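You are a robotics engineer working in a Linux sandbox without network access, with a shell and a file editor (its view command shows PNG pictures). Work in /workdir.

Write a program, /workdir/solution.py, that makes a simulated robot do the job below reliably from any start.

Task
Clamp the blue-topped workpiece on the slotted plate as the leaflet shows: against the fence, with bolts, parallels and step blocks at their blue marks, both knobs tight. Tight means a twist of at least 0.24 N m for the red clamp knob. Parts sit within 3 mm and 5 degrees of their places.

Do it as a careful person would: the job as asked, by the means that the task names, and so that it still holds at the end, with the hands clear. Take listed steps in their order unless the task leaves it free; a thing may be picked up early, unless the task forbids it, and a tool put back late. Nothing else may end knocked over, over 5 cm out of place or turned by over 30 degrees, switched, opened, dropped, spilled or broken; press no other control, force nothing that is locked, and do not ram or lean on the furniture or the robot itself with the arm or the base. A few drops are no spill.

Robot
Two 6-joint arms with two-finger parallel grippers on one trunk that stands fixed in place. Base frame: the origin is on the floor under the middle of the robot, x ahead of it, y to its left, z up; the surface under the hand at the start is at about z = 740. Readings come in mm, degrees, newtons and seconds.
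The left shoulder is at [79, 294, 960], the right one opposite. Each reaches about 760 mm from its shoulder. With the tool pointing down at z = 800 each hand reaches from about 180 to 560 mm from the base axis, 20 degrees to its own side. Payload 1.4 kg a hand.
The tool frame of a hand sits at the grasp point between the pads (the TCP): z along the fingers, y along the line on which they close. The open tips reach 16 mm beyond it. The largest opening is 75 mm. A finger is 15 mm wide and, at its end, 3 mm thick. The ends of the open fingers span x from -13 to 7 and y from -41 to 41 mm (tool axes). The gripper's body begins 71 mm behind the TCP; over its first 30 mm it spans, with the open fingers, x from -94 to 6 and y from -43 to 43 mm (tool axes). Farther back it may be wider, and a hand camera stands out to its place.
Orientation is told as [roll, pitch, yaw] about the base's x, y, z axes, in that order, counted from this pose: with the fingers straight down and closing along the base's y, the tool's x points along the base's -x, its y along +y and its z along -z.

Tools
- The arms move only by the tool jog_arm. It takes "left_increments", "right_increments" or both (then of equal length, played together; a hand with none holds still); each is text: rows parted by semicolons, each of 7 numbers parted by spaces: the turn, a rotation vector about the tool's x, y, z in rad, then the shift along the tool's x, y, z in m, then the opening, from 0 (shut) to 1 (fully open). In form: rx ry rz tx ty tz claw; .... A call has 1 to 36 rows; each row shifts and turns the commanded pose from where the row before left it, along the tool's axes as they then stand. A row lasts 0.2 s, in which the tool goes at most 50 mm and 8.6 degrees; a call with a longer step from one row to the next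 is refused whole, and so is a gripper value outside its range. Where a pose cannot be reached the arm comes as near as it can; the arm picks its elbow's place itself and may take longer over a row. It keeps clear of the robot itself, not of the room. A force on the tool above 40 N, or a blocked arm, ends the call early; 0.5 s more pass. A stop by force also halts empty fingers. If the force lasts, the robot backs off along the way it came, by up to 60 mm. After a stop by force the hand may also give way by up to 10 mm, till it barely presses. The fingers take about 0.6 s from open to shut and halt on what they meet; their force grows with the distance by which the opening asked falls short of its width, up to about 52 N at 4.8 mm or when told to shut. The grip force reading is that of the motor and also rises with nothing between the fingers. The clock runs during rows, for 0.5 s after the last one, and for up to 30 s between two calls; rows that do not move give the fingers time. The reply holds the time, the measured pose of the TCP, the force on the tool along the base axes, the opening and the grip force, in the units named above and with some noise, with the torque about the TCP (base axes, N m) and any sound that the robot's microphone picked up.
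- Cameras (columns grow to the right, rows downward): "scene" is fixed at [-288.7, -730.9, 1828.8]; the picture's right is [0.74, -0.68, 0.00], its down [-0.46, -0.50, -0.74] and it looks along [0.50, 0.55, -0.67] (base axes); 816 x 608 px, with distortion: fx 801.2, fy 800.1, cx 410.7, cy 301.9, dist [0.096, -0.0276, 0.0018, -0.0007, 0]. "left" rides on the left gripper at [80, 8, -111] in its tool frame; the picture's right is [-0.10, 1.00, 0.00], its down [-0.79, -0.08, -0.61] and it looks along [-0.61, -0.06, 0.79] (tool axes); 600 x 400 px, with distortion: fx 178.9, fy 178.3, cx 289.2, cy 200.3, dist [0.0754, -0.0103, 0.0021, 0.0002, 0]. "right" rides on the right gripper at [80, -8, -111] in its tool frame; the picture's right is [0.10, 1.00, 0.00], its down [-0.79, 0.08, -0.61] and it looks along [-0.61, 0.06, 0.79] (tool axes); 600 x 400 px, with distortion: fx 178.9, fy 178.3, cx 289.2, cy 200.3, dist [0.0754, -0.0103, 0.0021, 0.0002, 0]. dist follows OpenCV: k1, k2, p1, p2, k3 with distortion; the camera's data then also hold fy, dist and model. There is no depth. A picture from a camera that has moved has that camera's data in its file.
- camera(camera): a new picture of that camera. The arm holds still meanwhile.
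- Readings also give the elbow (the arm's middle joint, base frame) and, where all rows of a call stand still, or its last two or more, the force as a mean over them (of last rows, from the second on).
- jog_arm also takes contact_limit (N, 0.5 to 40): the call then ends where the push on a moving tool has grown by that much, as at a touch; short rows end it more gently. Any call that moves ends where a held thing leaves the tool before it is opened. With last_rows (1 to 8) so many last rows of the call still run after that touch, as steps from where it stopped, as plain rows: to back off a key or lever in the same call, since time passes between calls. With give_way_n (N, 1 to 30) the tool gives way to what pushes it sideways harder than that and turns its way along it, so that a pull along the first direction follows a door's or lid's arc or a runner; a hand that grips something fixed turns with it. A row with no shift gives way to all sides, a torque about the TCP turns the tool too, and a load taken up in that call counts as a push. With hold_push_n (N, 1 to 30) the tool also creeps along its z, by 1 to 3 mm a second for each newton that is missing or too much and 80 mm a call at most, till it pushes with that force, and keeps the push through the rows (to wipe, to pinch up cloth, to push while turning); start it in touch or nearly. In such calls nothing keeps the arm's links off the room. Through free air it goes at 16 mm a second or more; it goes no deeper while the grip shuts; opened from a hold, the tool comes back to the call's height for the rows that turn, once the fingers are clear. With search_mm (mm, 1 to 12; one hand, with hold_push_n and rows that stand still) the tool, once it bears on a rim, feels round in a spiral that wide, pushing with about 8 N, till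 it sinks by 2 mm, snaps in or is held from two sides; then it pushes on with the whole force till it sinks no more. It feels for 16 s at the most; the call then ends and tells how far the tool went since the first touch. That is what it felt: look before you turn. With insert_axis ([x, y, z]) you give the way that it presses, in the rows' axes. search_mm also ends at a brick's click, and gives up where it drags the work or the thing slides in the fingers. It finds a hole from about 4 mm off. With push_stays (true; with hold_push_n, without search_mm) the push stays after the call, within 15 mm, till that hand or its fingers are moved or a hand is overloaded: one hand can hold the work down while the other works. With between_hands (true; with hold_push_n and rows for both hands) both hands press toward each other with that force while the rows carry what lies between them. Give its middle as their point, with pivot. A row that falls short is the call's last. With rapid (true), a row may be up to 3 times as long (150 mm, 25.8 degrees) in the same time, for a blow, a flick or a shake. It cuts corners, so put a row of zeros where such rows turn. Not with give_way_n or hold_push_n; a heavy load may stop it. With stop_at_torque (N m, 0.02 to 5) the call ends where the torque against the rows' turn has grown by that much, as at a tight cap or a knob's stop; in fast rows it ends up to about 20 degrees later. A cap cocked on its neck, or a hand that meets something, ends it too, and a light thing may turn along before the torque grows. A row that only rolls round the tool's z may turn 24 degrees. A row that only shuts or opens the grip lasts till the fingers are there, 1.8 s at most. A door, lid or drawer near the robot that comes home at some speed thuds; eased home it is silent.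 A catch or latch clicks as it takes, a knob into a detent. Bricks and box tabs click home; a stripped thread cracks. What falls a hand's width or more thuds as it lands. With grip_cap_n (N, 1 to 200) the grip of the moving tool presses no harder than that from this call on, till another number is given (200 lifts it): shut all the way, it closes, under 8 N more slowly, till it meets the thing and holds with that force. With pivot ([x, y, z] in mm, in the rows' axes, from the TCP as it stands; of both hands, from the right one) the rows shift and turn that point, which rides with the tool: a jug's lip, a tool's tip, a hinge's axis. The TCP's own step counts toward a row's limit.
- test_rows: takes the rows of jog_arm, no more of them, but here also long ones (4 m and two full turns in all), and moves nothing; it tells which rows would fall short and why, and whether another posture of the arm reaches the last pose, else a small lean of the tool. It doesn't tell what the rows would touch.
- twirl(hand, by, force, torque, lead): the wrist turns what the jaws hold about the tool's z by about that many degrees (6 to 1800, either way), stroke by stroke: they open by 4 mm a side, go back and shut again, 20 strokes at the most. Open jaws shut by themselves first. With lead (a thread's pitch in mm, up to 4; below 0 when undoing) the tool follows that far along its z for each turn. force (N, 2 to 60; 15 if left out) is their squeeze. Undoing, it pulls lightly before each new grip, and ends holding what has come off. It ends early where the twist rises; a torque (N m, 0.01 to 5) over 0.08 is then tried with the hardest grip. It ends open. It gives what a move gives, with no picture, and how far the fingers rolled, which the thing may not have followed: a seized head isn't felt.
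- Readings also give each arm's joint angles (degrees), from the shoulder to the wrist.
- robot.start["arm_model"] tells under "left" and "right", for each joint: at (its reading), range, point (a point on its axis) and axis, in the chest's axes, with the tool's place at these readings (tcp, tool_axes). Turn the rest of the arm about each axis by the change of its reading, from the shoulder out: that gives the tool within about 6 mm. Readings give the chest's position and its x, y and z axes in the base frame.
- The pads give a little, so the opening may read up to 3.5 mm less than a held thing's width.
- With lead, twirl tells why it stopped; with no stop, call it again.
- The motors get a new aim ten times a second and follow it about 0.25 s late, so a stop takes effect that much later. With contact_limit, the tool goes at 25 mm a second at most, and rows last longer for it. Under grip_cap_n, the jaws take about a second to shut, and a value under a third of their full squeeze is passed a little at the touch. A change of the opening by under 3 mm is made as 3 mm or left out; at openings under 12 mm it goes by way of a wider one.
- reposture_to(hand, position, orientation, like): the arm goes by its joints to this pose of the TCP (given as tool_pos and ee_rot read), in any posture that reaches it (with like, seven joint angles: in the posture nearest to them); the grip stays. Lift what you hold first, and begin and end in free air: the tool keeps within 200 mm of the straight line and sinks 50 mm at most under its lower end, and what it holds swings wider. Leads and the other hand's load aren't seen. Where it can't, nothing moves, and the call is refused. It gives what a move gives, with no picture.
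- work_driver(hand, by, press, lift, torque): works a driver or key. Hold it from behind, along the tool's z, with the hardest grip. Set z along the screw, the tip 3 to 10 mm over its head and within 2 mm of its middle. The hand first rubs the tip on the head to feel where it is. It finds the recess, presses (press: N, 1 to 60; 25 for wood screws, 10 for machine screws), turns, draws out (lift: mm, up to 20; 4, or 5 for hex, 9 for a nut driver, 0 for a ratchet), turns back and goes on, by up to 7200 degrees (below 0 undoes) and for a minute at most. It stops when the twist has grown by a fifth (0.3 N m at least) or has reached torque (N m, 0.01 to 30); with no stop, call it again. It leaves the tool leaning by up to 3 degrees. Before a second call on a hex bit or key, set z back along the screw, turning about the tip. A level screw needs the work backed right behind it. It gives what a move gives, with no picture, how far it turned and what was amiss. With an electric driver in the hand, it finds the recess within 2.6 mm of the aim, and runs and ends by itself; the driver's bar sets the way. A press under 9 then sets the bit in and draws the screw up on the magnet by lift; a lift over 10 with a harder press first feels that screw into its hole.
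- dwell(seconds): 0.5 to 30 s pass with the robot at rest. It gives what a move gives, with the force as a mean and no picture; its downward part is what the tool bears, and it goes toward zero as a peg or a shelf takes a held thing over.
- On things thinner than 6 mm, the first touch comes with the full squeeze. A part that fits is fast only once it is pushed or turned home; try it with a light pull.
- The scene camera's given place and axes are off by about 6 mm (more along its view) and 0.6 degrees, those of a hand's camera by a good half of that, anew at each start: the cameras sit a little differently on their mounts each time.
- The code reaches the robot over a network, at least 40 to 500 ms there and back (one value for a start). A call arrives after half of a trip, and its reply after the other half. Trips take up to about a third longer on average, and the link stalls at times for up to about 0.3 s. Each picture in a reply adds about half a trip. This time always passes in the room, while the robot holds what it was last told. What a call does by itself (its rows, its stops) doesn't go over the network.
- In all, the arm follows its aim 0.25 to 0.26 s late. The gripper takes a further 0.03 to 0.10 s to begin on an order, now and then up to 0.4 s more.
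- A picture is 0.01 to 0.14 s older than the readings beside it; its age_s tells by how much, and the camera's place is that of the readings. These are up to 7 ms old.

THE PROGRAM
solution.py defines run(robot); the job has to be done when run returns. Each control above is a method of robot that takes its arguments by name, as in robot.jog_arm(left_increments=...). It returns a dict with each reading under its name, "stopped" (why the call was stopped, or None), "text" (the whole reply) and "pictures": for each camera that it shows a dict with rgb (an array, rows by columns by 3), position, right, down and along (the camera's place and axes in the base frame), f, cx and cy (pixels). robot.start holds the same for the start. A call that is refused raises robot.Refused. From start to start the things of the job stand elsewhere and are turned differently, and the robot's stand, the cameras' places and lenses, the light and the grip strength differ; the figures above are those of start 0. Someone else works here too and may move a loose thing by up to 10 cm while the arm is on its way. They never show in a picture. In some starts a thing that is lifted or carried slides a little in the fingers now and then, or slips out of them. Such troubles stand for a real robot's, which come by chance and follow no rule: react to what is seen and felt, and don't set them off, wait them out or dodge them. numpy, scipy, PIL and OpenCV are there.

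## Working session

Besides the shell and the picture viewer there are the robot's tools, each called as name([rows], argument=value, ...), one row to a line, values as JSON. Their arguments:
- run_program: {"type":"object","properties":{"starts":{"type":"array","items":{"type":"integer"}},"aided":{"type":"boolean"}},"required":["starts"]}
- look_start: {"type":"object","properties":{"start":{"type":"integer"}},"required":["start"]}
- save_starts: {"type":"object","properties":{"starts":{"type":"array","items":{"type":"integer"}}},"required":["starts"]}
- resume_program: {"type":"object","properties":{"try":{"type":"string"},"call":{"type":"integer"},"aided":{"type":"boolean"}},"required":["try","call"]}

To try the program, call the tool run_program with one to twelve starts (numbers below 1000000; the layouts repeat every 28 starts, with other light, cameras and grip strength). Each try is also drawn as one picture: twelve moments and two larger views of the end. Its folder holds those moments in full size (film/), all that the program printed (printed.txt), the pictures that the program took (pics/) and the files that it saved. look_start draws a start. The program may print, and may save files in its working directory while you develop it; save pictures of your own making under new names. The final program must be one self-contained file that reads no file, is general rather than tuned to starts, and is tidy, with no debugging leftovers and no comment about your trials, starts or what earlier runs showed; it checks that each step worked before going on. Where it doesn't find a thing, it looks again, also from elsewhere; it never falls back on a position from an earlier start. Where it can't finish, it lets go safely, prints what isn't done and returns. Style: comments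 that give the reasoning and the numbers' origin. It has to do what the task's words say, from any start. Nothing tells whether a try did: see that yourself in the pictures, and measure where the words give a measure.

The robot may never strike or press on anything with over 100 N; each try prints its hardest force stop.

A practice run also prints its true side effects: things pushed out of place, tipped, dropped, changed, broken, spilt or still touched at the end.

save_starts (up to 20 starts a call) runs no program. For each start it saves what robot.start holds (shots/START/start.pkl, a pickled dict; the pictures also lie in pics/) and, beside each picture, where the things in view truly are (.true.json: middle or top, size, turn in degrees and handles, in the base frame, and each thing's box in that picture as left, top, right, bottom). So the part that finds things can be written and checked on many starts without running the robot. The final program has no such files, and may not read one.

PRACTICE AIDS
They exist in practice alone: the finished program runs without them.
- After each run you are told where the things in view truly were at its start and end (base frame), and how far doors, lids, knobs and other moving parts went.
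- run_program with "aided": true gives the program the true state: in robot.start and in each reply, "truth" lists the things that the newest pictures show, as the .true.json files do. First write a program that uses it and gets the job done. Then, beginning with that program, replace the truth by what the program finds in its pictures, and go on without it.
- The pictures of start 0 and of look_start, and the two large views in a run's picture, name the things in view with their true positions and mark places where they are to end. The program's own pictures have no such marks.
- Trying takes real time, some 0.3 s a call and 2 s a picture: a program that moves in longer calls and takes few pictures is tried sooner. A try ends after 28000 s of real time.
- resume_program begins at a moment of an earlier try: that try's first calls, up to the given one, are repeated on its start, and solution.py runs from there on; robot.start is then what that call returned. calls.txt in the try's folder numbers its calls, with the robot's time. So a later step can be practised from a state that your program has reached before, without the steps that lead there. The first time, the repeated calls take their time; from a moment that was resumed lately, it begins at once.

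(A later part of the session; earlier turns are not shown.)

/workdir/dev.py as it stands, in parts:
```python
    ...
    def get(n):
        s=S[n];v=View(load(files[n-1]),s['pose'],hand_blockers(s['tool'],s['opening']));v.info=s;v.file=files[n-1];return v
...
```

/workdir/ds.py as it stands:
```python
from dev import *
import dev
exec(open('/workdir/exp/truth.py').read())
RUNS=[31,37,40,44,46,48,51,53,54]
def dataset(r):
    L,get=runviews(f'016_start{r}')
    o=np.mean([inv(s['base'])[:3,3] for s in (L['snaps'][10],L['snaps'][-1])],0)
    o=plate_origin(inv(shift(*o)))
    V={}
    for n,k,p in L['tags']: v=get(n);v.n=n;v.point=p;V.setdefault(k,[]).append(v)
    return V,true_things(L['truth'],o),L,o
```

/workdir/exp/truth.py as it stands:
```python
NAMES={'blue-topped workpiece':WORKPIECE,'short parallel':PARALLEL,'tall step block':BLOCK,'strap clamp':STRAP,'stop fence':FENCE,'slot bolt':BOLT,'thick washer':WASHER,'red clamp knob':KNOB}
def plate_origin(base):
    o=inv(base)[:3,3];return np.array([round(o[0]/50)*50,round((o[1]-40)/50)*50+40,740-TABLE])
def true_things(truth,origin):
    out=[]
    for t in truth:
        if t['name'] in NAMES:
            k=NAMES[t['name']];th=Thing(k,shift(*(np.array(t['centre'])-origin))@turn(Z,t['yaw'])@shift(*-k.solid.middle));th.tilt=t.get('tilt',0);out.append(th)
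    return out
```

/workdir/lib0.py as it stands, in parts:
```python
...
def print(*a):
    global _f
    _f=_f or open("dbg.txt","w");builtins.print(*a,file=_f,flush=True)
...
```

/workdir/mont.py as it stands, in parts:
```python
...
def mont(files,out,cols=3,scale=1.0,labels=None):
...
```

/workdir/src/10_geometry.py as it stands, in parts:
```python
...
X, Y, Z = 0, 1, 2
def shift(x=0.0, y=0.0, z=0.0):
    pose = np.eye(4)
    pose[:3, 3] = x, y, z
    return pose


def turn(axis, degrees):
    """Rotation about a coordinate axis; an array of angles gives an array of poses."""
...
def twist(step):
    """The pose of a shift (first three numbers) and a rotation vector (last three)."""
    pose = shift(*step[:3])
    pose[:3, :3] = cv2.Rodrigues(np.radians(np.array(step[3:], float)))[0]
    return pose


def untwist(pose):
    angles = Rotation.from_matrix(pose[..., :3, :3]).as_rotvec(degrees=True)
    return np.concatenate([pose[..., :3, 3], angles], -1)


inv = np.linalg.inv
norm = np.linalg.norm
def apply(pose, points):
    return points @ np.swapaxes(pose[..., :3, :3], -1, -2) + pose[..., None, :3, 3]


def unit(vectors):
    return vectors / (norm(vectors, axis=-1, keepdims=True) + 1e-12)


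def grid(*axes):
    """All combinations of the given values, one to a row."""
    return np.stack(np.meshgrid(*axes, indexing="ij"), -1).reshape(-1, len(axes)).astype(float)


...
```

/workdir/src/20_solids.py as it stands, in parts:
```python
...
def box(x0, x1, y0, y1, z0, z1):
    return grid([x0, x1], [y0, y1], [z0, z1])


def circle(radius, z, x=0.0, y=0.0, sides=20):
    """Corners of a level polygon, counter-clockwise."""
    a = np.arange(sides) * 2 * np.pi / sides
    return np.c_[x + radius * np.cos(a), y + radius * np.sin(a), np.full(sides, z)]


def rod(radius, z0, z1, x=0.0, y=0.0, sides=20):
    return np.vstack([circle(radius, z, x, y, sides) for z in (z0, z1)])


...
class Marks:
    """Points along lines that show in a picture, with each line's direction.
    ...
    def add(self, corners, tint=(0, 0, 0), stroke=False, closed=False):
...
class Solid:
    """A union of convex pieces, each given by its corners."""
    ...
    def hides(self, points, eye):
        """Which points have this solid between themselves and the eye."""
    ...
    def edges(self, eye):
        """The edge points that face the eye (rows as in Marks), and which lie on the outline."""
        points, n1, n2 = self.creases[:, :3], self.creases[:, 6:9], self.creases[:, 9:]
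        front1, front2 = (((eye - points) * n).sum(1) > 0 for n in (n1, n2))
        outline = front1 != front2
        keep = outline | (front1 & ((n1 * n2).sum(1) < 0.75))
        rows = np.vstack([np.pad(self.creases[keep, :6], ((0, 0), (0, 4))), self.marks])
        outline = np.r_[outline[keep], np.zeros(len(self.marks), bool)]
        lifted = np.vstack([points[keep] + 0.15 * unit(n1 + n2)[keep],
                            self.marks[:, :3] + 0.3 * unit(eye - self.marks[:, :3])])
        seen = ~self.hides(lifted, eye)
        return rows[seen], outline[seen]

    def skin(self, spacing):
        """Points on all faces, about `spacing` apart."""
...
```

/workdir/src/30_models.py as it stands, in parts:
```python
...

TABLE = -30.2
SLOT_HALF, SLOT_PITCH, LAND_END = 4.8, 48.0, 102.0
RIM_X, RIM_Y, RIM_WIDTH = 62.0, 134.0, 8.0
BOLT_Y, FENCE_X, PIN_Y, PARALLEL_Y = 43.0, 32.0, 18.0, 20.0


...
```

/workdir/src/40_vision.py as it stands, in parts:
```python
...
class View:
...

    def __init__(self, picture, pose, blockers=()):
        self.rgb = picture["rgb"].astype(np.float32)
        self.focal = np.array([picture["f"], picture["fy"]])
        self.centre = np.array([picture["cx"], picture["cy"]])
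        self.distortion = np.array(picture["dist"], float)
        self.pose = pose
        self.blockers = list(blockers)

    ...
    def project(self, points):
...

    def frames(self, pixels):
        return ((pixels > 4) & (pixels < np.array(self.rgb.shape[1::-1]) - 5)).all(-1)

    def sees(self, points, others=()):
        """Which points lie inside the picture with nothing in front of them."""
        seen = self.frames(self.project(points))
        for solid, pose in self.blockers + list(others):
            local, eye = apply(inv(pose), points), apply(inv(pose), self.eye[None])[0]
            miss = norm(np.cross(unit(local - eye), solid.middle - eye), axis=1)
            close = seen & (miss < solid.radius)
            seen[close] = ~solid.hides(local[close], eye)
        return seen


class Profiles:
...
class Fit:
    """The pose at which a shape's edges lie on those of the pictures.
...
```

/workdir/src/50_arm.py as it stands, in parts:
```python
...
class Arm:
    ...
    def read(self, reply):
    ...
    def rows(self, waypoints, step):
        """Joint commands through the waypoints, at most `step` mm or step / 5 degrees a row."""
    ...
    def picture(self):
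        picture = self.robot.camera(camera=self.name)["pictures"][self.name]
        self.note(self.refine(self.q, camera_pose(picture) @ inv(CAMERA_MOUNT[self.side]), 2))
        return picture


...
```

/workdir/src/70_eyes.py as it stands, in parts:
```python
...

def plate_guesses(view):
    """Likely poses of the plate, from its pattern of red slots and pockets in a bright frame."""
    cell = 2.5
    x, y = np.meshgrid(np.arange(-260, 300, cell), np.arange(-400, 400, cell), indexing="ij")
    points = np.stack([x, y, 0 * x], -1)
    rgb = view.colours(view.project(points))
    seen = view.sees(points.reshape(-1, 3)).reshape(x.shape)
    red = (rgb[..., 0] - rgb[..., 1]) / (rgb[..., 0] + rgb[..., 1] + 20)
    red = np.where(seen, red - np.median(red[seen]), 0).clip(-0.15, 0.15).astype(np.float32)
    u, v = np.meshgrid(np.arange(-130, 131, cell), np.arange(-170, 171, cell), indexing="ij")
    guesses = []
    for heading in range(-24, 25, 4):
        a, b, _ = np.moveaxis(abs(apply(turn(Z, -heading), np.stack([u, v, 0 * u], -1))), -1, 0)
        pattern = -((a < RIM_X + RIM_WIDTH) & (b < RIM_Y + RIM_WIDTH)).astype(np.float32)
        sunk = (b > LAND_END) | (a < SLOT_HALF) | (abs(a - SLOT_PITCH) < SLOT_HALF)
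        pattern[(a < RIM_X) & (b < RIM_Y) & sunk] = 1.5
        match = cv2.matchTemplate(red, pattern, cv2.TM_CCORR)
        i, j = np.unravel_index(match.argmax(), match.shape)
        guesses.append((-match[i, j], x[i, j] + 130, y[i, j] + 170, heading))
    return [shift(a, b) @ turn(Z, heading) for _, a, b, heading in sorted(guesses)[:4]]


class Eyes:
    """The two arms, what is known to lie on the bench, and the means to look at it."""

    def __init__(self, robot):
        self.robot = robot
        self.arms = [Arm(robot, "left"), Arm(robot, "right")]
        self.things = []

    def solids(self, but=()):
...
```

```bash
cd /workdir && cat > src/35_parts.py <<'E'


# ---------------------------------------------------------------- colours
# Pictures are compared with the table's brown: `red` and `blue` are the logarithms of these
# channels over the green one, `light` is that of green, and all three are zero on the table.
# Each paint tells from 0 to 1 how well a colour fits; the ramps lie between the measured
# colours of table and parts.

def log_colour(rgb):
    r, g, b = np.moveaxis(np.log(rgb + 4), -1, 0)
    return np.stack([r - g, b - g, g], -1)


def ramp(value, low, high):
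    return ((value - low) / (high - low)).clip(0, 1)


def grey(red, blue, light):
    return ramp(blue - red, 0.12, 0.3) * ramp(blue, 0.7, 0.45) * ramp(red, -0.5, -0.38)


def black(red, blue, light):
    shade = ramp(light, -0.7, -1.0) * ramp(red, 0.3, 0.15) * ramp(red, -0.5, -0.38)
    return np.maximum(grey(red, blue, light) * ramp(light, 0.3, -0.1), shade)


def steel(red, blue, light):
    return grey(red, blue, light) * ramp(light, -0.25, 0.05)


def black_or_steel(*colour):
    return np.maximum(black(*colour), steel(*colour))


def blue_or_steel(red, blue, light):
    return np.maximum(ramp(blue, 0.35, 0.6), 0.7 * steel(red, blue, light))


def knob_red(red, blue, light):
    return ramp(red, 0.2, 0.45)


def fence_green(red, blue, light):
    return ramp(red, -0.3, -0.42) * ramp(blue, 0.4, 0.25)


def pale_wood(red, blue, light):
    return (light - 3 * red).clip(-0.5, 0.6) * ramp(blue - red, 0.35, 0.2)


def not_table(red, blue, light):
    return ramp(np.hypot(red, blue) + ramp(abs(light), 0.8, 1.2), 0.14, 0.24)


# ---------------------------------------------------------------- the parts
# A part's frame has its origin in the middle of its foot and z up, as it is built in.
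# All sizes were measured in close pictures.

def turns(count):
    return turn(Z, np.arange(count) * 360 / count)


class Pinch:
    """Two opposite faces: `frame` lies midway with y across them, `faces` are (x0, x1, z0, z1)."""

    def __init__(self, frame, width, *faces):
        self.frame, self.width, self.faces = frame, width, np.array(faces, float)


class Kind:
    """What all parts of one sort share.

    `symmetry` lists the poses that leave it the same and `rests` its other stable attitudes.
    `painted` are the pieces that show in its `paint`; bare steel mirrors the table in its
    sides, so where none are given only the face that lies uppermost counts.
    """

    def __init__(self, name, solid, paint, painted, symmetry, rests, pinches):
        self.name, self.solid, self.paint, self.painted = name, solid, paint, painted
        self.symmetry, self.pinches = symmetry, pinches
        self.skin = solid.skin(4)
        self.rests = [self.set_down(rest) for rest in [np.eye(4)] + rests]

    def set_down(self, attitude):
        """The attitude with its lowest point at z = 0 and its middle over the origin."""
        x, y, _ = apply(attitude, self.solid.middle[None])[0]
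        return shift(-x, -y, -apply(attitude, self.solid.corners)[:, 2].min()) @ attitude

    def patch(self, pose):
        if self.painted:
            return self.painted
        height = apply(pose, self.solid.corners)[:, 2]
        return [self.solid.corners[height > np.median(height)]]

    def middle(self, pose):
        return (pose @ np.r_[self.solid.middle, 1])[..., :3]

    def gap(self, pose, other):
        """The least twist, about the part's middle, from `pose` to `other` or its equals."""
        centre = shift(*self.solid.middle)
        gaps = untwist(inv(pose @ centre) @ other @ self.symmetry @ centre)
        return gaps[norm(gaps, axis=1).argmin()]


class Thing:
    def __init__(self, kind, pose):
        self.kind, self.pose = kind, pose
        self.placed = False

    @property
    def middle(self):
        return self.kind.middle(self.pose)


ACROSS_X, ACROSS_Y, ACROSS_Z = turn(Z, 90), np.eye(4), turn(X, 90)
WHITE = np.array([0.33, 0.33, 0.33])


def workpiece():
    marks = Marks().add(circle(1, 20, sides=4) @ [[29.2, 24.2, 0], [-29.2, 24.2, 0], [0, 0, 1]],
                        (-0.5, -0.5, 1), closed=True)
    for line in ([(-27, 0, 20), (27, 0, 20)], [(0, -22, 20), (0, 22, 20)]):
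        marks.add(line, (0.5, 0.5, 0), stroke=True)
    return Kind("workpiece", Solid(box(-30, 30, -25, 25, 0, 20), marks=marks), blue_or_steel, None,
                turns(2), [turn(X, 90), turn(Y, 90), turn(X, 180)],
                [Pinch(ACROSS_Y, 50, (-30, 30, 0, 20)), Pinch(ACROSS_X, 60, (-25, 25, 0, 20)),
                 Pinch(shift(z=10) @ ACROSS_Z, 20, (-30, 30, -25, 25))])


def parallel():
    over = shift(z=16) @ turn(X, 180)
    return Kind("parallel", Solid(box(-5, 5, -35, 35, 0, 16)), steel, None,
                np.vstack([turns(2), turns(2) @ over]), [turn(Y, 90), turn(X, 90)],
                [Pinch(ACROSS_X, 10, (-35, 35, 0, 16)),
                 Pinch(shift(z=8) @ ACROSS_Z, 16, (-5, 5, -35, 35))])


def step_block():
    steps = [(9 * i - 22.5, 22.5, 9 * i, 9 * i + 9) for i in range(5)]
    slabs = [box(x0, x1, -12.5, 12.5, z0, z1) for x0, x1, z0, z1 in steps]
    lengthwise = [Pinch(shift((x0 + x1) / 2) @ ACROSS_X, x1 - x0, (-12.5, 12.5, z0, z1))
                  for x0, x1, z0, z1 in steps[2:]]
    # Lying on its back, the block has the same shape as standing.
    on_back = shift(z=22.5) @ twist(np.r_[0, 0, 0, unit(np.array([1, 0, -1])) * 180]) @ shift(z=-22.5)
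    return Kind("step block", Solid(*slabs), black, slabs, np.array([np.eye(4), on_back]),
                [turn(X, 90), turn(Y, -135)], [Pinch(ACROSS_Y, 25, *steps), *lengthwise])


def strap():
    nose = np.vstack([box(-35, -21, -12, 12, 0, 5), box(-27, -21, -12, 12, 10, 10)])
    pieces = [nose, box(5, 35, -12, 12, 0, 10), box(-21, 5, 4.75, 12, 0, 10),
              box(-21, 5, -12, -4.75, 0, 10)]
    return Kind("strap", Solid(*pieces), black, pieces, turns(1),
                [turn(X, 180), turn(X, 90), turn(X, -90), turn(Y, 90)],
                [Pinch(ACROSS_Y, 24, (-30, 35, 0, 10)),
                 Pinch(shift(z=5) @ ACROSS_Z, 10, (5, 35, -12, 12))])


def fence():
    body = box(-28, 28, -7, 7, 10, 38)
    pins = [np.vstack([circle(2.6, 0, x, sides=12), rod(3.9, 1.5, 10, x, sides=12)])
            for x in (-PIN_Y, PIN_Y)]
    return Kind("fence", Solid(body, *pins), fence_green, [body], turns(2),
                [turn(X, 90), turn(Y, 90), turn(X, 180)],
                [Pinch(ACROSS_Y, 14, (-28, 28, 10, 38)), Pinch(ACROSS_X, 56, (-7, 7, 10, 38))])


def bolt():
    head = box(-11, 11, -8.5, 8.5, 0, 5.5)
    shank = np.vstack([rod(4, 5.5, 77, sides=12), circle(3, 78, sides=12)])
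    thread = Marks(1.5).add(circle(4.1, 48, sides=12), WHITE, closed=True)
    return Kind("bolt", Solid(head, shank, marks=thread), black_or_steel, [head, shank], turns(2),
                [turn(X, 93.6), turn(Y, 95.6)],
                [Pinch(frame, 8, (-3, 3, 12, 72)) for frame in turns(24)[:12]])


def washer():
    hole = Marks(1.5).add(circle(4.5, 4), closed=True).add(circle(4.5, 0), closed=True)
    over = shift(z=4) @ turn(X, 180)
    return Kind("washer", Solid(rod(11, 0, 4, sides=24), marks=hole), steel, None,
                np.vstack([turns(24), turns(24) @ over]), [], [Pinch(ACROSS_Y, 22, (-4, 4, 0, 4))])


def knob():
    half = np.array([(16, 0.6), (15.1, 2.2), (12.9, 5.35)])
    outline = np.vstack([half * signs for signs in grid([1, -1], [1, -1])])
    pair = np.vstack([np.c_[outline * scale, np.full(len(outline), z)]
                      for scale, z in ((1, 8), (1, 18.5), (0.91, 20))])
    lobes = list(apply(turns(8)[:4], pair))
    marks = Marks(1.5).add(circle(7, 20), (0, 0.5, 0.5), closed=True)
    marks.add(circle(4, 20), -WHITE, closed=True).add(circle(4, 0), WHITE, closed=True)
    flat = turn(Z, 22.5)
    return Kind("knob", Solid(*lobes, rod(9, 0, 8), marks=marks), knob_red, lobes, turns(8),
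                [turn(X, 180), turn(X, 90) @ flat, turn(X, 54) @ flat],
                [Pinch(flat, 29.8, (-6, 6, 8, 18.5))])


WORKPIECE, PARALLEL, BLOCK, STRAP = workpiece(), parallel(), step_block(), strap()
FENCE, BOLT, WASHER, KNOB = fence(), bolt(), washer(), knob()


# ---------------------------------------------------------------- fixtures

def kit_board():
    """The wooden board with sockets for the bolts, sleeves, and pegs for the washers."""
    pieces = [box(-150, 150, -62, 62, 0, 8)]
    for side in (1, -1):
        for wall in (box(-13.3, -9.3, -16, 16, 8, 20), box(-9.3, 9.3, -16, -12, 8, 20)):
            pieces += list(apply(shift(110, 34 * side) @ turns(2), wall))
        pieces += [rod(8.5, 8, 20, 35, 18 * side, 8), rod(7, 8, 17, -40, 34 * side, 8)]
    return Solid(*pieces)


def leaflet_marks():
    """The leaflet's edges and frame lines; its frame is in the middle of its foot."""
    marks = Marks(6).add([(310, 215), (0, 215), (0, -215), (310, -215)], WHITE)
    for line in ([(10, 205), (282, 205), (282, -205), (10, -205), (10, 205)],
                 [(100, 205), (100, -205)], [(190, 205), (190, -205)]):
        marks.add(line, -WHITE, stroke=True)
    lean = turn(Y, -60)[:3, :3].T
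    marks.rows[:, :6] = (marks.rows[:, :6].reshape(-1, 3) @ lean).reshape(-1, 6)
    return marks


BOARD = kit_board()
LEAFLET_MARKS = leaflet_marks()
LEAFLET = Solid(np.vstack([box(0, 160, -215, 215, 0, 0), box(155, 160, -215, 215, 269, 269)]))
PLATE = Solid(box(-70, 70, -142, 142, TABLE, 0), box(-16, 16, -172, 172, TABLE, TABLE + 18))
E
python - <<'E'
import re
s=open('/workdir/src/40_vision.py').read()
s=s.replace('''    def __init__(self, picture, pose, blockers=()):
        self.rgb = picture["rgb"].astype(np.float32)''','''    def __init__(self, picture, pose, blockers=()):
        self.rgb = picture["rgb"].astype(np.float32)
        self.brown = np.zeros(3)  # the table's log_colour for this camera''')
s=s.replace('''    def frames(self, pixels):''','''    def painted(self, points, paint):
        colour = log_colour(self.colours(self.project(points))) - self.brown
        return paint(*np.moveaxis(colour, -1, 0)).astype(np.float32)

    def frames(self, pixels):''')
s=s.replace('''        seen = self.frames(self.project(points))
        for solid, pose in self.blockers + list(others):
            local, eye = apply(inv(pose), points), apply(inv(pose), self.eye[None])[0]
            miss = norm(np.cross(unit(local - eye), solid.middle - eye), axis=1)
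            close = seen & (miss < solid.radius)
            seen[close] = ~solid.hides(local[close], eye)
        return seen''','''        seen = self.frames(self.project(points))
        rays = unit(points - self.eye)
        for solid, pose in self.blockers + list(others):
            middle = apply(pose, solid.middle[None])[0] - self.eye
            close = seen & (middle @ middle - (rays @ middle) ** 2 < solid.radius ** 2)
            if close.any():
                back = inv(pose)
                seen[close] = ~solid.hides(apply(back, points[close]), apply(back, self.eye[None])[0])
        return seen''')
open('/workdir/src/40_vision.py','w').write(s)
s=open('/workdir/src/20_solids.py').read()
s=s.replace("outline = np.r_[outline[keep], np.zeros(len(self.marks), bool)]","outline = np.r_[outline[keep], np.ones(len(self.marks), bool)]")
s=s.replace('''"""The edge points that face the eye (rows as in Marks), and which lie on the outline."""''','''"""The edge points that face the eye (rows as in Marks), and which of them are sure to
        show: the outline and the marks."""''')
open('/workdir/src/20_solids.py','w').write(s)
s=open('/workdir/src/30_models.py').read()
s=s.replace("BOLT_Y, FENCE_X, PIN_Y, PARALLEL_Y = 43.0, 32.0, 18.0, 20.0","BOLT_Y, FENCE_X, PIN_Y, PARALLEL_Y = 43.0, 32.0, 18.0, 20.0\nSLOT_FLOOR = -13.5")
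open('/workdir/src/30_models.py','w').write(s)
E
cat > src/45_finder.py <<'E'


# ---------------------------------------------------------------- finding things

def level_grid(x, y, cell, height):
    x, y = np.meshgrid(np.arange(*x, cell), np.arange(*y, cell), indexing="ij")
    return np.stack([x, y, np.full(x.shape, height)], -1).astype(float)


def mosaic(views, points, paint, others=()):
    """Mean paint at a sheet of points, the nearer views weighing more, and the total weight."""
    total, weight = np.zeros((2,) + points.shape[:2], np.float32)
    for view in views:
        distance = norm(points - view.eye, axis=-1)
        near = distance < 480
        near[near] = view.sees(points[near], others)
        share = near * (200 / distance) ** 2
        total += share * view.painted(points, paint)
        weight += share
    return total / np.maximum(weight, 1e-6), weight


def pattern_poses(image, points, pattern, headings):
    """For each heading the pose where a flat pattern(x, y) best fits the image; best first."""
    cell = points[1, 0, 0] - points[0, 0, 0]
    sheet = level_grid((-180, 181), (-180, 181), cell, 0)
    found = []
    for heading in headings:
        x, y, _ = np.moveaxis(apply(turn(Z, -heading), sheet), -1, 0)
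        match = cv2.filter2D(image, -1, pattern(x, y).astype(np.float32), borderType=cv2.BORDER_CONSTANT)
        best = np.unravel_index(match.argmax(), match.shape)
        found.append((match[best], shift(*points[best]) @ turn(Z, heading)))
    return [pose for _, pose in sorted(found, key=lambda item: -item[0])]


def plate_guesses(view):
    """Likely poses of the plate, from its pattern of red slots and pockets in a bright frame."""
    def pattern(x, y):
        x, y = abs(x), abs(y)
        sunk = (y > LAND_END) | (x < SLOT_HALF) | (abs(x - SLOT_PITCH) < SLOT_HALF)
        return (2.5 * (sunk & (x < RIM_X) & (y < RIM_Y))
                - ((x < RIM_X + RIM_WIDTH) & (y < RIM_Y + RIM_WIDTH)))

    points = level_grid((-260, 300), (-400, 400), 2.5, 0)
    red, weight = mosaic([view], points, lambda red, blue, light: red)
    red = np.where(weight > 0, red - np.median(red[weight > 0]), 0).clip(-0.3, 0.3)
    return pattern_poses(red, points, pattern, range(-24, 25, 4))[:4]


def table_brown(views):
    """The table's colour in a camera, from the strip that runs round the plate."""
    points = level_grid((-160, 190), (-200, 300), 8, TABLE).reshape(-1, 3)
    colours = [view.colours(view.project(points[view.sees(points, [(PLATE, np.eye(4))])])[None])[0]
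               for view in views]
    return np.median(log_colour(np.vstack(colours)), 0)


def flat_doubt(pose, sideways, heading, height=0.5, lean=0.2):
    """A basis for Fit, for something that lies on a level surface."""
    return np.kron(np.eye(2), pose[:3, :3].T) * [sideways, sideways, height, lean, lean, heading]


def best_fit(views, shape, guesses, basis):
    fits = [Fit(views, shape, guess, basis) for guess in guesses]
    return max(fits, key=lambda fit: fit.support * min(fit.count, 300))


def find_board(views):
    def pattern(x, y):
        inside, around = ((abs(x) < 150 + rim) & (abs(y) < 62 + rim) for rim in (0, 20))
        return inside / inside.sum() - (around & ~inside) / (around & ~inside).sum()

    points = level_grid((-220, 300), (-520, 330), 4, TABLE + 8)
    wood, _ = mosaic(views, points, pale_wood, [(PLATE, np.eye(4))])
    best = pattern_poses(wood, points, pattern, range(-90, 90, 3))[0] @ shift(z=-8)
    return best_fit(views, BOARD, best @ turns(2), flat_doubt(best, 3, 1.5))


def find_leaflet(views):
    guesses = [shift(215, y, TABLE) for y in range(-120, 121, 20)]
    return best_fit(views, LEAFLET_MARKS, guesses, np.diag([6, 8, 0.5, 0.1, 0.5, 1.5]))


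class Window:
    """How much of a paint one view shows on a small screen that stands at `centre` and faces it."""

    SIZE = 72

    def __init__(self, view, centre, half, paint, others):
        self.eye, self.centre, self.cell = view.eye, centre, 2 * half / self.SIZE
        self.ahead = unit(centre - view.eye)
        right = unit(np.cross(view.pose[:3, 1], self.ahead))
        self.axes = np.array([right, np.cross(self.ahead, right)])
        steps = (np.indices((self.SIZE,) * 2)[::-1].transpose(1, 2, 0) - self.SIZE // 2) * self.cell
        points = centre + steps @ self.axes
        coarse = view.sees(points[::2, ::2].reshape(-1, 3), others).reshape(self.SIZE // 2, -1)
        self.open = np.kron(coarse, np.ones((2, 2))).astype(np.float32)
        self.paint = view.painted(points, paint)

    def silhouette(self, pieces, pose):
        """The screen's cells that the pieces cover, and a band round them."""
        inside = np.zeros((self.SIZE,) * 2, np.uint8)
        for piece in pieces:
            rays = apply(pose, piece) - self.eye
            spots = rays @ self.axes.T / (rays @ self.ahead)[:, None] * norm(self.centre - self.eye)
            corners = ((spots / self.cell + self.SIZE // 2) * 16).astype(np.int32)
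            cv2.fillConvexPoly(inside, cv2.convexHull(corners), 1, shift=4)
        band = cv2.dilate(inside, np.ones((7, 7), np.uint8)) - inside
        return inside.astype(np.float32), band.astype(np.float32)

    def contrast(self, pieces, pose):
        """Paint inside the silhouette less paint around it, and the share that is in sight."""
        inside, band = self.silhouette(pieces, pose)
        seen = [(area * self.open).sum() + 1 for area in (inside, band)]
        means = [(area * self.open * self.paint).sum() / n for area, n in zip((inside, band), seen)]
        return means[0] - means[1], (seen[0] - 1) / (inside.sum() + 1)

    def slide(self, pieces, pose):
        """The best contrast within 10 cells of the pose, and the pose moved there on its level."""
        inside, band = self.silhouette(pieces, pose)
        template = inside / (inside.sum() + 1) - band / (band.sum() + 1)
        image = np.pad(self.open * (self.paint - 0.3), 10)
        _, score, _, best = cv2.minMaxLoc(cv2.matchTemplate(image, template, cv2.TM_CCORR))
        ray = self.centre - self.eye + (np.array(best) - 10) * self.cell @ self.axes
        moved = self.eye + ray * (self.centre - self.eye)[2] / min(ray[2], -1) - self.centre
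        return score, shift(*moved) @ pose


class Sighting:
    """A guess at a part's pose, refined and scored in the views that show it best."""

    def __init__(self, views, kind, guess, basis, others):
        self.views = views = closest_views(views, kind.middle(guess), others)
        self.fit = Fit(views, kind.solid, guess, basis, others)
        self.pose = self.fit.pose
        self.contrast = paint_contrast(views, kind, self.pose, others)
        self.score = self.contrast + self.fit.support


def closest_views(views, point, others, count=3):
    around = point + 8 * np.vstack([np.eye(3), -np.eye(2, 3)])
    ranked = sorted((norm(view.eye - point) / view.sees(around, others).mean().clip(1e-3), i)
                    for i, view in enumerate(views))
    return [views[i] for cost, i in ranked[:count] if cost < min(600, 2.2 * ranked[0][0])]


def paint_contrast(views, kind, pose, others):
    patch = kind.patch(pose)
    centre = apply(pose, np.vstack(patch)).mean(0)
    results = [Window(view, centre, 1.2 * kind.solid.radius + 4, kind.paint, others).contrast(patch, pose)
               for view in views]
    return sum(c * share for c, share in results) / max(sum(share for _, share in results), 0.6)


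def paint_spots(views, kind, points, others, count):
    """Places on a sheet of points where a blot of the kind's paint stands out."""
    image, weight = mosaic(views, points, kind.paint, others)
    width = np.sort(np.ptp(kind.solid.corners, axis=0))[1] / (points[1, 0, 0] - points[0, 0, 0])
    blots = cv2.GaussianBlur(image, (0, 0), width / 3) - cv2.GaussianBlur(image, (0, 0), width)
    peak = (blots >= cv2.dilate(blots, np.ones((7, 7), np.uint8))) & (blots > 0.05) & (weight > 0)
    return points[peak][np.argsort(-blots[peak])[:count]]


def find(views, kind, ground, others, spots=8):
    """Sightings of parts of a kind that rest on the sheet of points `ground`; the best first."""
    guesses = []
    for rest in kind.rests:
        patch = kind.patch(rest)
        offset = apply(rest, np.vstack(patch)).mean(0)
        upright = (rest @ kind.symmetry @ inv(rest))[:, 2, 2] > 0.99
        headings = np.arange(0, 360 / upright.sum(), 9)
        for spot in paint_spots(views, kind, ground + [0, 0, offset[2]], others, spots):
            for view in closest_views(views, spot, others, 1):
                window = Window(view, spot, 1.2 * kind.solid.radius + 8, kind.paint, others)
                poses = shift(*spot) @ turn(Z, headings) @ shift(*-offset) @ rest
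                slid = [window.slide(patch, pose) for pose in poses]
                scores = np.array([score for score, _ in slid])
                crests = (scores >= np.roll(scores, 1)) & (scores >= np.roll(scores, -1))
                for i in np.argsort(-scores * crests)[:2]:
                    if crests[i] and scores[i] > 0.25:
                        pose = slid[i][1]
                        near = closest_views(views, kind.middle(pose), others)
                        guesses.append((paint_contrast(near, kind, pose, others), pose))
    guesses.sort(key=lambda guess: -guess[0])
    sightings = [Sighting(views, kind, pose, flat_doubt(pose, 2.5, 4, 2), others)
                 for _, pose in guesses[:2 * spots]]
    sightings.sort(key=lambda sighting: -sighting.score)
    apart = []
    for sighting in sightings:
        if all(norm(kind.middle(sighting.pose) - kind.middle(s.pose)) > 16 for s in apart):
            apart.append(sighting)
    return apart
E
python - <<'E'
s=open('/workdir/src/70_eyes.py').read()
a=s.index('def plate_guesses');b=s.index('class Eyes')
open('/workdir/src/70_eyes.py','w').write(s[:a]+s[b:])
E
cat > t_find.py <<'E'
from ds import *
import sys
def prep(r):
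    V,T,L,o=dataset(r);views=V['cal']+V['survey']
    for name in('left','right'):
        b=table_brown([v for v in V['cal'] if v.info['name']==name])
        for vs in V.values():
            for v in vs:
                if v.info['name']==name: v.brown=b
    return V,T,L,o,views
if __name__=='__main__':
  for r in RUNS:
    V,T,L,o,views=prep(r);t0=time.time()
    B=find_board(V['survey']);t1=time.time();F=find_leaflet(V['cal'])
    tr={t['name']:(np.array(t['centre'])-o,t['yaw']) for t in L['truth']}
    print(r,'board %.2f'%B.support,untwist(B.pose),tr.get('clamping kit board'),'%.1f'%(t1-t0));print('   leaf %.2f'%F.support,F.count,untwist(F.pose),tr.get('milling setup leaflet'),'%.1f'%(time.time()-t1))
E
python t_find.py
```

```text
31 board 0.14 [-135.99 -372.81  -30.     -0.05   -0.05  -90.26] (array([   9. , -279. ,  -18.2]), -86.0) 0.8
   leaf 0.46 2441 [199.76 -66.33 -30.58   0.35   0.51  -0.5 ] (array([291. , -65. , 102.8]), -91.0) 1.8
37 board 0.20 [ -47.1  -453.31  -30.51   -0.07   -0.      0.36] (array([  20. , -255. ,  -18.2]), -86.0) 0.5
   leaf 0.41 2545 [201.64   8.96 -30.76  -0.11   0.61  -2.17] (array([292. ,   6. , 102.8]), -92.0) 1.7
40 board 0.67 [  -1.15 -263.03  -31.56   -0.39    0.06    0.12] (array([   0. , -262. ,  -18.2]), -90.0) 0.7
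   leaf 0.47 2799 [201.19 -12.54 -30.4   -0.21   1.59  -1.28] (array([292. , -14. , 102.8]), -91.0) 1.8
44 board 0.26 [ -52.54 -234.58  -29.27   -0.31   -0.07   -5.05] (array([  -8. , -239. ,  -18.2]), -95.0) 0.7
   leaf 0.34 2825 [183.43  64.45 -31.11  -0.09   1.85  -0.2 ] (array([274. ,  -1. , 102.8]), -90.0) 1.8
46 board 0.52 [  30.39 -283.9   -30.93   -0.35    0.08   -1.3 ] (array([  30. , -282. ,  -18.2]), -91.0) 0.8
   leaf 0.42 2526 [204.64  -1.95 -30.32   0.19  -0.     0.29] (array([297. ,   0. , 102.8]), -90.0) 1.9
48 board 0.12 [-154.09 -427.64  -30.83    0.22    0.35  -85.12] (array([  18. , -249. ,  -18.2]), -89.0) 0.7
   leaf 0.39 2253 [189.25  11.35 -28.69  -0.22   0.24   0.35] (array([284. ,   9. , 102.8]), -89.0) 1.8
51 board 0.46 [  25.21 -241.91  -30.36    0.94    0.36   -2.37] (array([  26. , -242. ,  -18.2]), -92.0) 0.8
   leaf 0.39 2493 [204.38  -2.41 -30.31   0.23   0.05   0.39] (array([297. ,   0. , 102.8]), -90.0) 1.9
53 board 0.55 [  76.8  -299.35  -31.45   -0.12    0.07    2.67] (array([  77. , -298. ,  -18.2]), -88.0) 0.7
   leaf 0.41 2925 [206.08  34.49 -31.01  -0.15  -0.07  -0.15] (array([297. ,  34. , 102.8]), -90.0) 1.9
54 board 0.54 [  -7.57 -245.39  -31.63    0.23    0.24   -1.3 ] (array([  -7. , -246. ,  -18.2]), -91.0) 0.8
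   leaf 0.22 2422 [209.91  24.92 -29.33   0.02   0.13  -1.7 ] (array([277. ,  11. , 102.8]), -91.0) 1.8
```

```bash
cd /workdir && python - <<'E'
from t_find import *
ims=[]
for r in (31,37,44,48):
    V,T,L,o,views=prep(r)
    points = level_grid((-220, 400), (-560, 360), 2.5, TABLE + 4)
    rgb=np.stack([mosaic(V['survey'],points,lambda r,b,l,i=i:[r+l,l,b+l][i],[(PLATE,np.eye(4))])[0] for i in (2,1,0)],-1)
    w,_=mosaic(V['survey'],points,pale_wood,[(PLATE,np.eye(4))]);nt,_=mosaic(views,points,not_table,[(PLATE,np.eye(4))])
    ims+=[(np.exp(rgb)*110).clip(0,255).astype('u1')[::-1,::-1],cv2.cvtColor((w*200+110).clip(0,255).astype('u1')[::-1,::-1],8),cv2.cvtColor((nt*255).clip(0,255).astype('u1')[::-1,::-1],8)]
mont(ims,'tmp/a.png',3,1.3)
E
```

```text
(no output)
```

View /workdir/tmp/a.png

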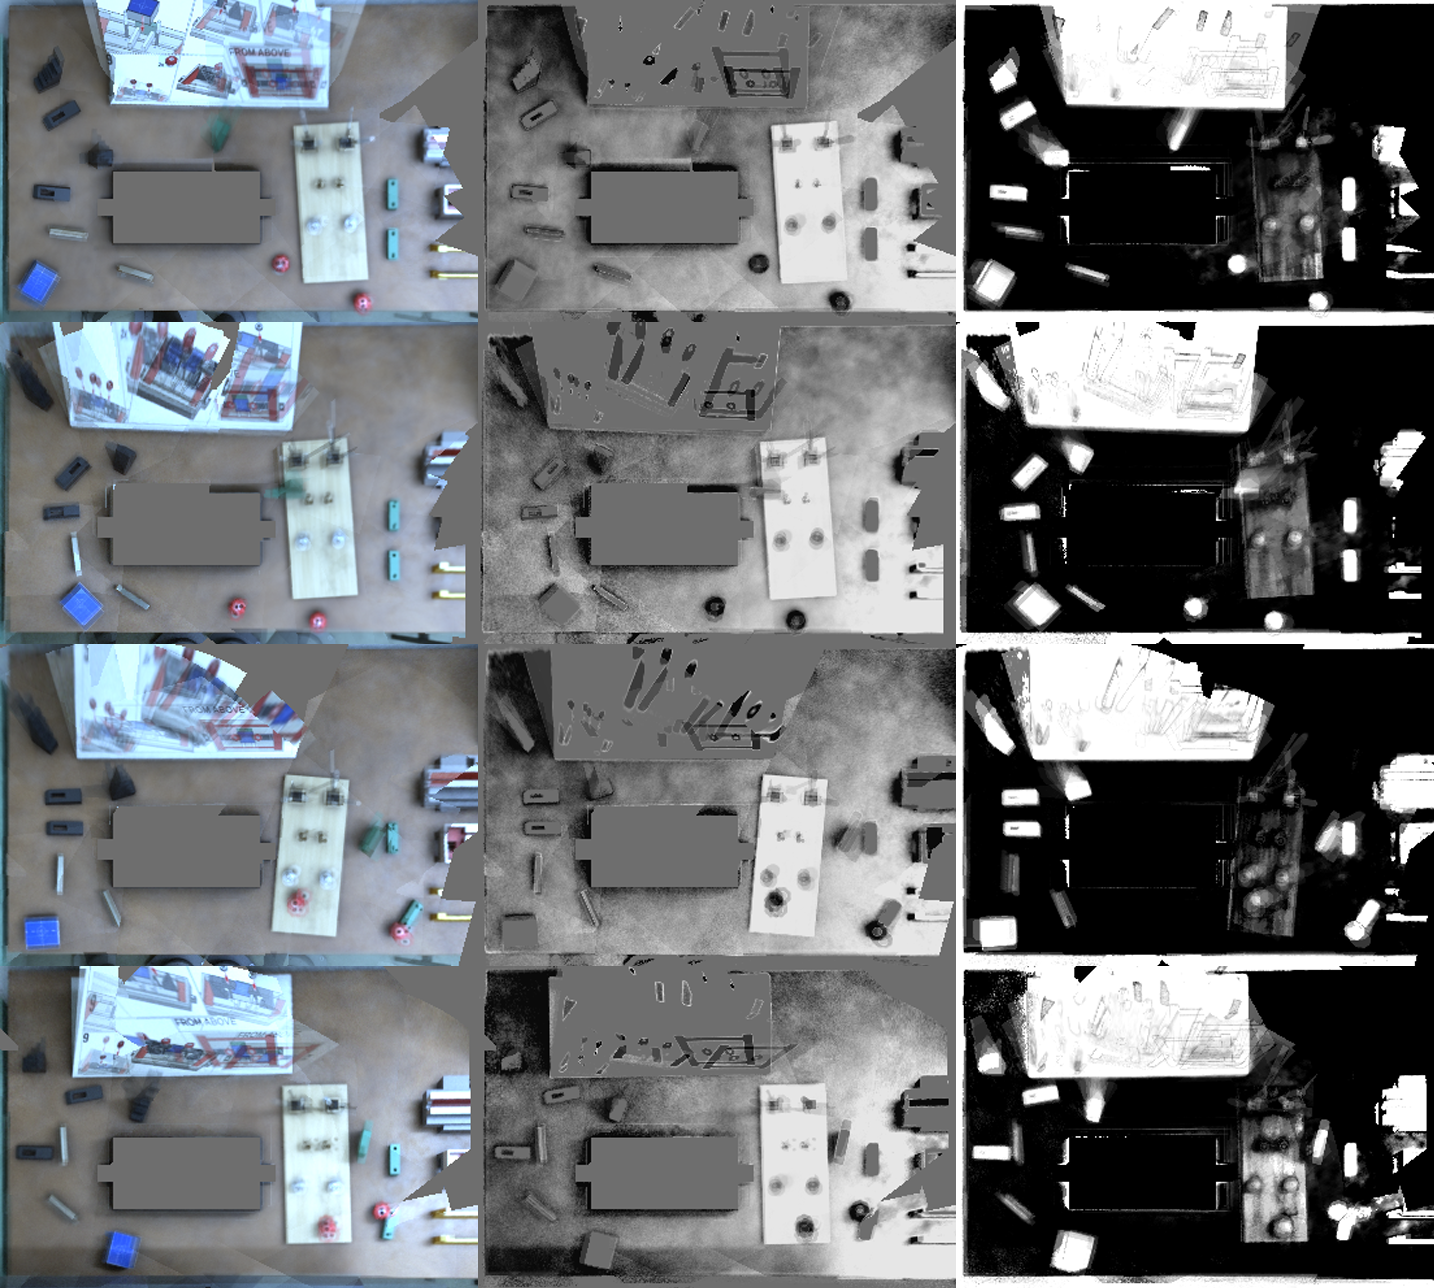

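```bash
cd /workdir && python - <<'E'
s=open('/workdir/src/45_finder.py').read()
a=s.index('def find_board');b=s.index('class Window')
s=s[:a]+'''def pale_outlines(views, height, margin, headings):
    """Poses of something paler than the table; margin(x, y) is the distance outside its edge."""
    def pattern(x, y):
        distance = margin(x, y)
        inside, outside = ((0 < sign * distance) & (sign * distance < 9) for sign in (-1, 1))
        return inside / inside.sum() - outside / outside.sum()

    points = level_grid((TABLE_FRONT, 300), (-480, TABLE_LEFT), 3, height)
    light, weight = mosaic(views, points, lambda red, blue, light: light, [(PLATE, np.eye(4))])
    light = cv2.inpaint(((light + 1) * 100).clip(0, 255).astype(np.uint8),
                        (weight == 0).astype(np.uint8), 3, cv2.INPAINT_TELEA)
    return pattern_poses(light.astype(np.float32), points, pattern, headings)


def find_board(views):
    best = pale_outlines(views, TABLE + 8, lambda x, y: np.maximum(abs(x) - 150, abs(y) - 62),
                         range(-90, 90, 3))[0] @ shift(z=-8)
    return best_fit(views, BOARD, best @ turns(2), flat_doubt(best, 3, 1.5))


def find_leaflet(views):
    def foot(x, y):
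        return np.where(x < 40, np.maximum(-x, abs(y) - 215), 99)

    guesses = pale_outlines(views, TABLE, foot, range(-12, 13, 2))[:2]
    return best_fit(views, LEAFLET_MARKS, guesses, np.diag([3, 5, 0.5, 0.1, 0.5, 1]))


'''+s[b:]
s=s.replace("sheet = level_grid((-180, 181), (-180, 181), cell, 0)","sheet = level_grid((-240, 241), (-240, 241), cell, 0)")
s=s.replace("match = cv2.filter2D(image, -1, pattern(x, y).astype(np.float32), borderType=cv2.BORDER_CONSTANT)","match = cv2.filter2D(image, -1, pattern(x, y).astype(np.float32),\n                             borderType=cv2.BORDER_REPLICATE)")
open('/workdir/src/45_finder.py','w').write(s)
s=open('/workdir/src/35_parts.py').read()
a=s.index('def pale_wood');b=s.index('def not_table')
open('/workdir/src/35_parts.py','w').write(s[:a]+s[b:])
s=open('/workdir/src/30_models.py').read()
s=s.replace("TABLE = -30.2","TABLE, TABLE_FRONT, TABLE_LEFT = -30.2, -195.0, 335.0")
open('/workdir/src/30_models.py','w').write(s)
E
sed -i "s/find_leaflet(V\['cal'\])/find_leaflet(V['survey'])/" t_find.py; python t_find.py
```

```text
31 board 0.42 [   7.72 -277.37  -31.3     0.41   -0.22    3.61] (array([   9. , -279. ,  -18.2]), -86.0) 1.0
   leaf 0.37 1034 [195.96 -69.   -30.97   0.13  -0.69  -0.92] (array([291. , -65. , 102.8]), -91.0) 0.4
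37 board 0.55 [  20.38 -256.44  -31.98   -0.61   -0.12    4.08] (array([  20. , -255. ,  -18.2]), -86.0) 0.9
   leaf 0.34 817 [198.51  11.21 -32.43  -0.11   0.81  -1.57] (array([292. ,   6. , 102.8]), -92.0) 0.4
40 board 0.67 [  -1.15 -263.03  -31.56   -0.39    0.06    0.12] (array([   0. , -262. ,  -18.2]), -90.0) 0.8
   leaf 0.36 917 [199.69 -15.95 -30.47  -0.06  -0.5   -1.34] (array([292. , -14. , 102.8]), -91.0) 0.3
44 board 0.51 [  -7.95 -238.03  -31.1     0.2     0.24   -4.88] (array([  -8. , -239. ,  -18.2]), -95.0) 0.8
   leaf 0.36 978 [180.11  -3.81 -30.04   0.16  -0.14   0.37] (array([274. ,  -1. , 102.8]), -90.0) 0.3
46 board 0.52 [  30.39 -283.9   -30.93   -0.35    0.08   -1.3 ] (array([  30. , -282. ,  -18.2]), -91.0) 0.9
   leaf 0.38 1092 [201.64  -3.59 -30.08  -0.12  -0.28  -0.18] (array([297. ,   0. , 102.8]), -90.0) 0.3
48 board 0.19 [ 101.21 -484.25  -31.18    0.44    0.26  -90.71] (array([  18. , -249. ,  -18.2]), -89.0) 0.8
   leaf 0.10 383 [ 145.91 -479.28  -30.15   -0.01   -0.05    1.13] (array([284. ,   9. , 102.8]), -89.0) 0.3
51 board 0.46 [  25.24 -241.91  -30.35    0.94    0.36   -2.38] (array([  26. , -242. ,  -18.2]), -92.0) 0.8
   leaf 0.44 880 [202.75  -3.58 -29.33   0.28  -1.05   0.05] (array([297. ,   0. , 102.8]), -90.0) 0.3
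53 board 0.55 [  76.8  -299.35  -31.45   -0.12    0.07    2.67] (array([  77. , -298. ,  -18.2]), -88.0) 0.8
   leaf 0.30 893 [202.61  31.42 -30.21   0.02  -0.22  -0.09] (array([297. ,  34. , 102.8]), -90.0) 0.3
54 board 0.54 [  -7.58 -245.39  -31.63    0.23    0.24   -1.3 ] (array([  -7. , -246. ,  -18.2]), -91.0) 0.9
   leaf 0.42 1019 [181.96  18.97 -30.71  -0.09  -1.56  -1.77] (array([277. ,  11. , 102.8]), -91.0) 0.4
```

```bash
cd /workdir && python - <<'E'
s=open('/workdir/src/45_finder.py').read()
a=s.index('def pale_outlines');b=s.index('class Window')
s=s[:a]+'''def pale_outline(views, height, margin, headings):
    """The pose of something paler than the table; margin(x, y) is the distance outside its edge."""
    def pattern(x, y):
        distance = margin(x, y)
        return -np.sign(distance) * (abs(distance) < 9)

    points = level_grid((TABLE_FRONT, 300), (-480, TABLE_LEFT), 3, height)
    light, weight = mosaic(views, points, lambda red, blue, light: light, [(PLATE, np.eye(4))])
    seen = (weight > 0).astype(np.float32)
    around = cv2.GaussianBlur(light, (0, 0), 4) / (cv2.GaussianBlur(seen, (0, 0), 4) + 1e-6)
    # Clipping lets a long faint edge count for more than a short glaring one.
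    return pattern_poses(seen * (light - around).clip(-0.08, 0.08), points, pattern, headings)[0]


def find_board(views):
    best = pale_outline(views, TABLE + 8, lambda x, y: np.maximum(abs(x) - 150, abs(y) - 62),
                        range(-90, 90, 3)) @ shift(z=-8)
    return best_fit(views, BOARD, best @ turns(2), flat_doubt(best, 3, 1.5))


def find_leaflet(views):
    """The leaflet's pose, from the foot of its 436 mm wide sheet."""
    return pale_outline(views, TABLE, lambda x, y: np.where(x < 15, np.maximum(-x, abs(y) - 218), 99),
                        range(-12, 13))


'''+s[b:]
s=s.replace("BORDER_REPLICATE","BORDER_CONSTANT")
open('/workdir/src/45_finder.py','w').write(s)
s=open('/workdir/src/35_parts.py').read()
a=s.index('def leaflet_marks');b=s.index('BOARD = kit')
s=s[:a]+s[b:]
s=s.replace("LEAFLET_MARKS = leaflet_marks()\n","").replace("LEAFLET = Solid(np.vstack([box(0, 160, -215, 215, 0, 0), box(155, 160, -215, 215, 269, 269)]))","# The leaflet leans back by 30 degrees on a wedge; it is given 6 mm to spare.\nLEAFLET = Solid(np.vstack([box(-6, 175, -224, 224, 0, 0), box(150, 175, -224, 224, 275, 275)]))")
open('/workdir/src/35_parts.py','w').write(s)
s=open('/workdir/t_find.py').read()
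s=s[:s.index("    print(r,'board")]+'''    print(r,'board %.2f'%B.support,untwist(B.pose)[[0,1,5]],tr.get('clamping kit board')[0][:2],'leaf',untwist(F)[[0,1,5]],tr.get('milling setup leaflet'))
    others=[(PLATE,np.eye(4)),(LEAFLET,F)]
    g=level_grid((TABLE_FRONT,330),(-480,TABLE_LEFT),2.5,TABLE);loc=apply(inv(B.pose),g);g[...,2]+=8*((abs(loc[...,0])<150)&(abs(loc[...,1])<62))
    for kind in KINDS:
        t0=time.time();S=find(V['survey'],kind,g,others);out=[]
        for s in S[:3 if kind in(WORKPIECE,FENCE) else 4]:
            t=min((t for t in T if t.kind is kind),key=lambda t:norm(t.middle-kind.middle(s.pose)));e=kind.gap(t.pose,s.pose)
            out.append('%.2f+%.2f '%(s.contrast,s.fit.support)+('[%.0f %.0f%s]'%(norm(e[:3]),norm(e[3:]),' T%d'%t.tilt if t.tilt else '') if norm(e[:3])<20 else 'X(%d,%d)'%tuple(kind.middle(s.pose)[:2])))
        print('    %-10s %.1fs'%(kind.name,time.time()-t0),' | '.join(out))
'''
s=s.replace("  for r in RUNS:","  KINDS=[k for k in (WORKPIECE,PARALLEL,BLOCK,STRAP,FENCE,BOLT,WASHER,KNOB) if len(sys.argv)<3 or k.name[:3] in sys.argv[2]]\n  for r in eval(sys.argv[1]):")
open('/workdir/t_find.py','w').write(s)
E
export OMP_NUM_THREADS=1 OPENBLAS_NUM_THREADS=1; python t_find.py 'RUNS[:2]' > tmp/o1 2>&1 & python t_find.py 'RUNS[2:4]' > tmp/o2 2>&1; wait; cat tmp/o1 tmp/o2
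```

```text
31 board 0.42 [   7.72 -277.37    3.61] [   9. -279.] leaf [195. -75.  -1.] (array([291. , -65. , 102.8]), -91.0)
    workpiece  2.5s 0.84+0.69 [2 0] | 0.36+0.38 X(122,-476) | 0.39+0.27 X(-192,-10)
    parallel   1.7s 0.88+0.52 [2 0] | 0.81+0.48 [0 0] | 0.46+0.17 X(-188,15) | 0.45+0.08 X(-43,-451)
    step block 2.1s 0.91+0.83 [5 0] | 0.79+0.53 [3 0] | 0.68+0.44 X(180,236) | 0.65+0.47 X(26,254)
    strap      3.2s 0.77+0.66 [3 0] | 0.76+0.65 [5 0] | 0.53+0.19 X(254,266)
    fence      2.1s 0.80+0.40 [2 0] | 0.51+0.26 X(24,-388) | 0.52+0.21 X(146,-80)
    bolt       2.2s 0.43+0.36 X(172,233) | 0.40+0.31 X(36,254) | 0.37+0.32 X(18,262) | 0.33+0.21 X(235,276)
    washer     0.5s 0.17+0.61 [4 4] | 0.02+0.69 [4 4] | 0.22+0.19 X(140,-467) | 0.17+0.18 X(-46,251)
    knob       1.5s 0.55+0.30 [2 1] | 0.44+0.31 [3 180 T180]
37 board 0.55 [  20.38 -256.44    4.08] [  20. -255.] leaf [195.   9.  -1.] (array([292. ,   6. , 102.8]), -92.0)
    workpiece  2.4s 0.64+0.53 [8 180] | 0.28+0.39 X(-132,195) | 0.32+0.17 X(115,-471)
    parallel   1.7s 0.76+0.58 [8 0] | 0.70+0.52 [10 0] | 0.48+0.43 X(146,-485) | 0.43+0.24 X(126,-213)
    step block 2.1s 0.81+0.61 [6 1] | 0.74+0.41 [7 0] | 0.66+0.31 X(30,238) | 0.64+0.30 [19 135]
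    strap      3.2s 0.82+0.71 [8 1] | 0.63+0.39 [7 180] | 0.50+0.21 X(264,294)
    fence      2.2s 0.83+0.28 [1 1 T13] | 0.55+0.20 [17 90 T13] | 0.51+0.22 X(-68,-385)
    bolt       2.1s 0.27+0.33 X(22,236) | 0.26+0.32 X(202,-198) | 0.33+0.16 X(39,244) | 0.23+0.25 X(103,214)
    washer     0.5s 0.20+0.58 [4 5] | 0.10+0.62 [3 4] | 0.42+0.24 X(-145,83) | 0.12+0.23 X(150,-471)
    knob       1.7s 0.54+0.44 [3 0] | 0.50+0.30 [5 1] | 0.34+0.20 X(130,-481)
40 board 0.67 [  -1.15 -263.03    0.12] [   0. -262.] leaf [198. -18.  -1.] (array([292. , -14. , 102.8]), -91.0)
    workpiece  2.3s 0.78+0.66 [2 1] | 0.36+0.32 [17 90] | 0.32+0.12 X(140,162)
    parallel   1.8s 0.76+0.35 [4 0] | 0.49+0.32 [4 0] | 0.43+0.32 X(197,-101) | -0.05+0.71 X(201,84)
    step block 2.2s 0.87+0.65 [5 0] | 0.87+0.53 [2 1] | 0.68+0.37 X(5,211) | 0.64+0.34 [19 135]
    strap      3.2s 0.82+0.52 [3 1] | 0.79+0.51 [5 180] | 0.67+0.44 [11 90]
    fence      1.9s 0.88+0.49 [1 90 T90] | 0.52+0.24 X(-70,-384) | 0.53+0.21 X(25,-402)
    bolt       2.0s 0.38+0.43 X(214,192) | 0.39+0.28 X(-2,221) | 0.53+0.11 X(-24,217) | 0.33+0.24 X(95,268)
    washer     0.5s 0.22+0.71 [2 6] | 0.21+0.43 [8 6] | 0.19+0.27 X(149,-469) | 0.27+0.19 X(-80,212)
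    knob       1.7s 0.66+0.57 [2 1] | 0.58+0.47 [1 1] | 0.53+0.30 X(120,-476) | 0.25+0.14 [16 90]
44 board 0.51 [  -7.96 -238.03   -4.88] [  -8. -239.] leaf [183.  -6.   1.] (array([274. ,  -1. , 102.8]), -90.0)
    workpiece  2.1s 0.76+0.70 [2 0] | 0.40+0.46 X(-137,272) | 0.11+0.53 X(200,-114)
    parallel   1.5s 0.86+0.71 [2 0] | 0.81+0.39 [3 0] | 0.44+0.19 X(1,-483) | 0.38+0.23 X(169,180)
    step block 2.1s 0.88+0.68 [3 0] | 0.85+0.42 [1 1] | 0.69+0.24 [18 135] | 0.60+0.29 X(43,230)
    strap      3.1s 0.86+0.67 [4 0] | 0.81+0.47 [2 0]
    fence      1.9s 0.78+0.47 [2 0] | 0.50+0.23 X(-120,-422) | 0.39+0.32 X(27,-394)
    bolt       2.1s 0.34+0.28 X(96,231) | 0.34+0.27 X(194,206) | 0.35+0.26 X(35,234) | 0.29+0.30 X(114,235)
    washer     0.5s 0.17+0.70 [2 5] | 0.22+0.46 [10 1] | 0.27+0.15 X(-87,155) | 0.26+0.16 X(-70,247)
    knob       1.7s 0.57+0.50 [1 2] | 0.43+0.28 [2 6 T13] | 0.42+0.27 X(121,-471)
```

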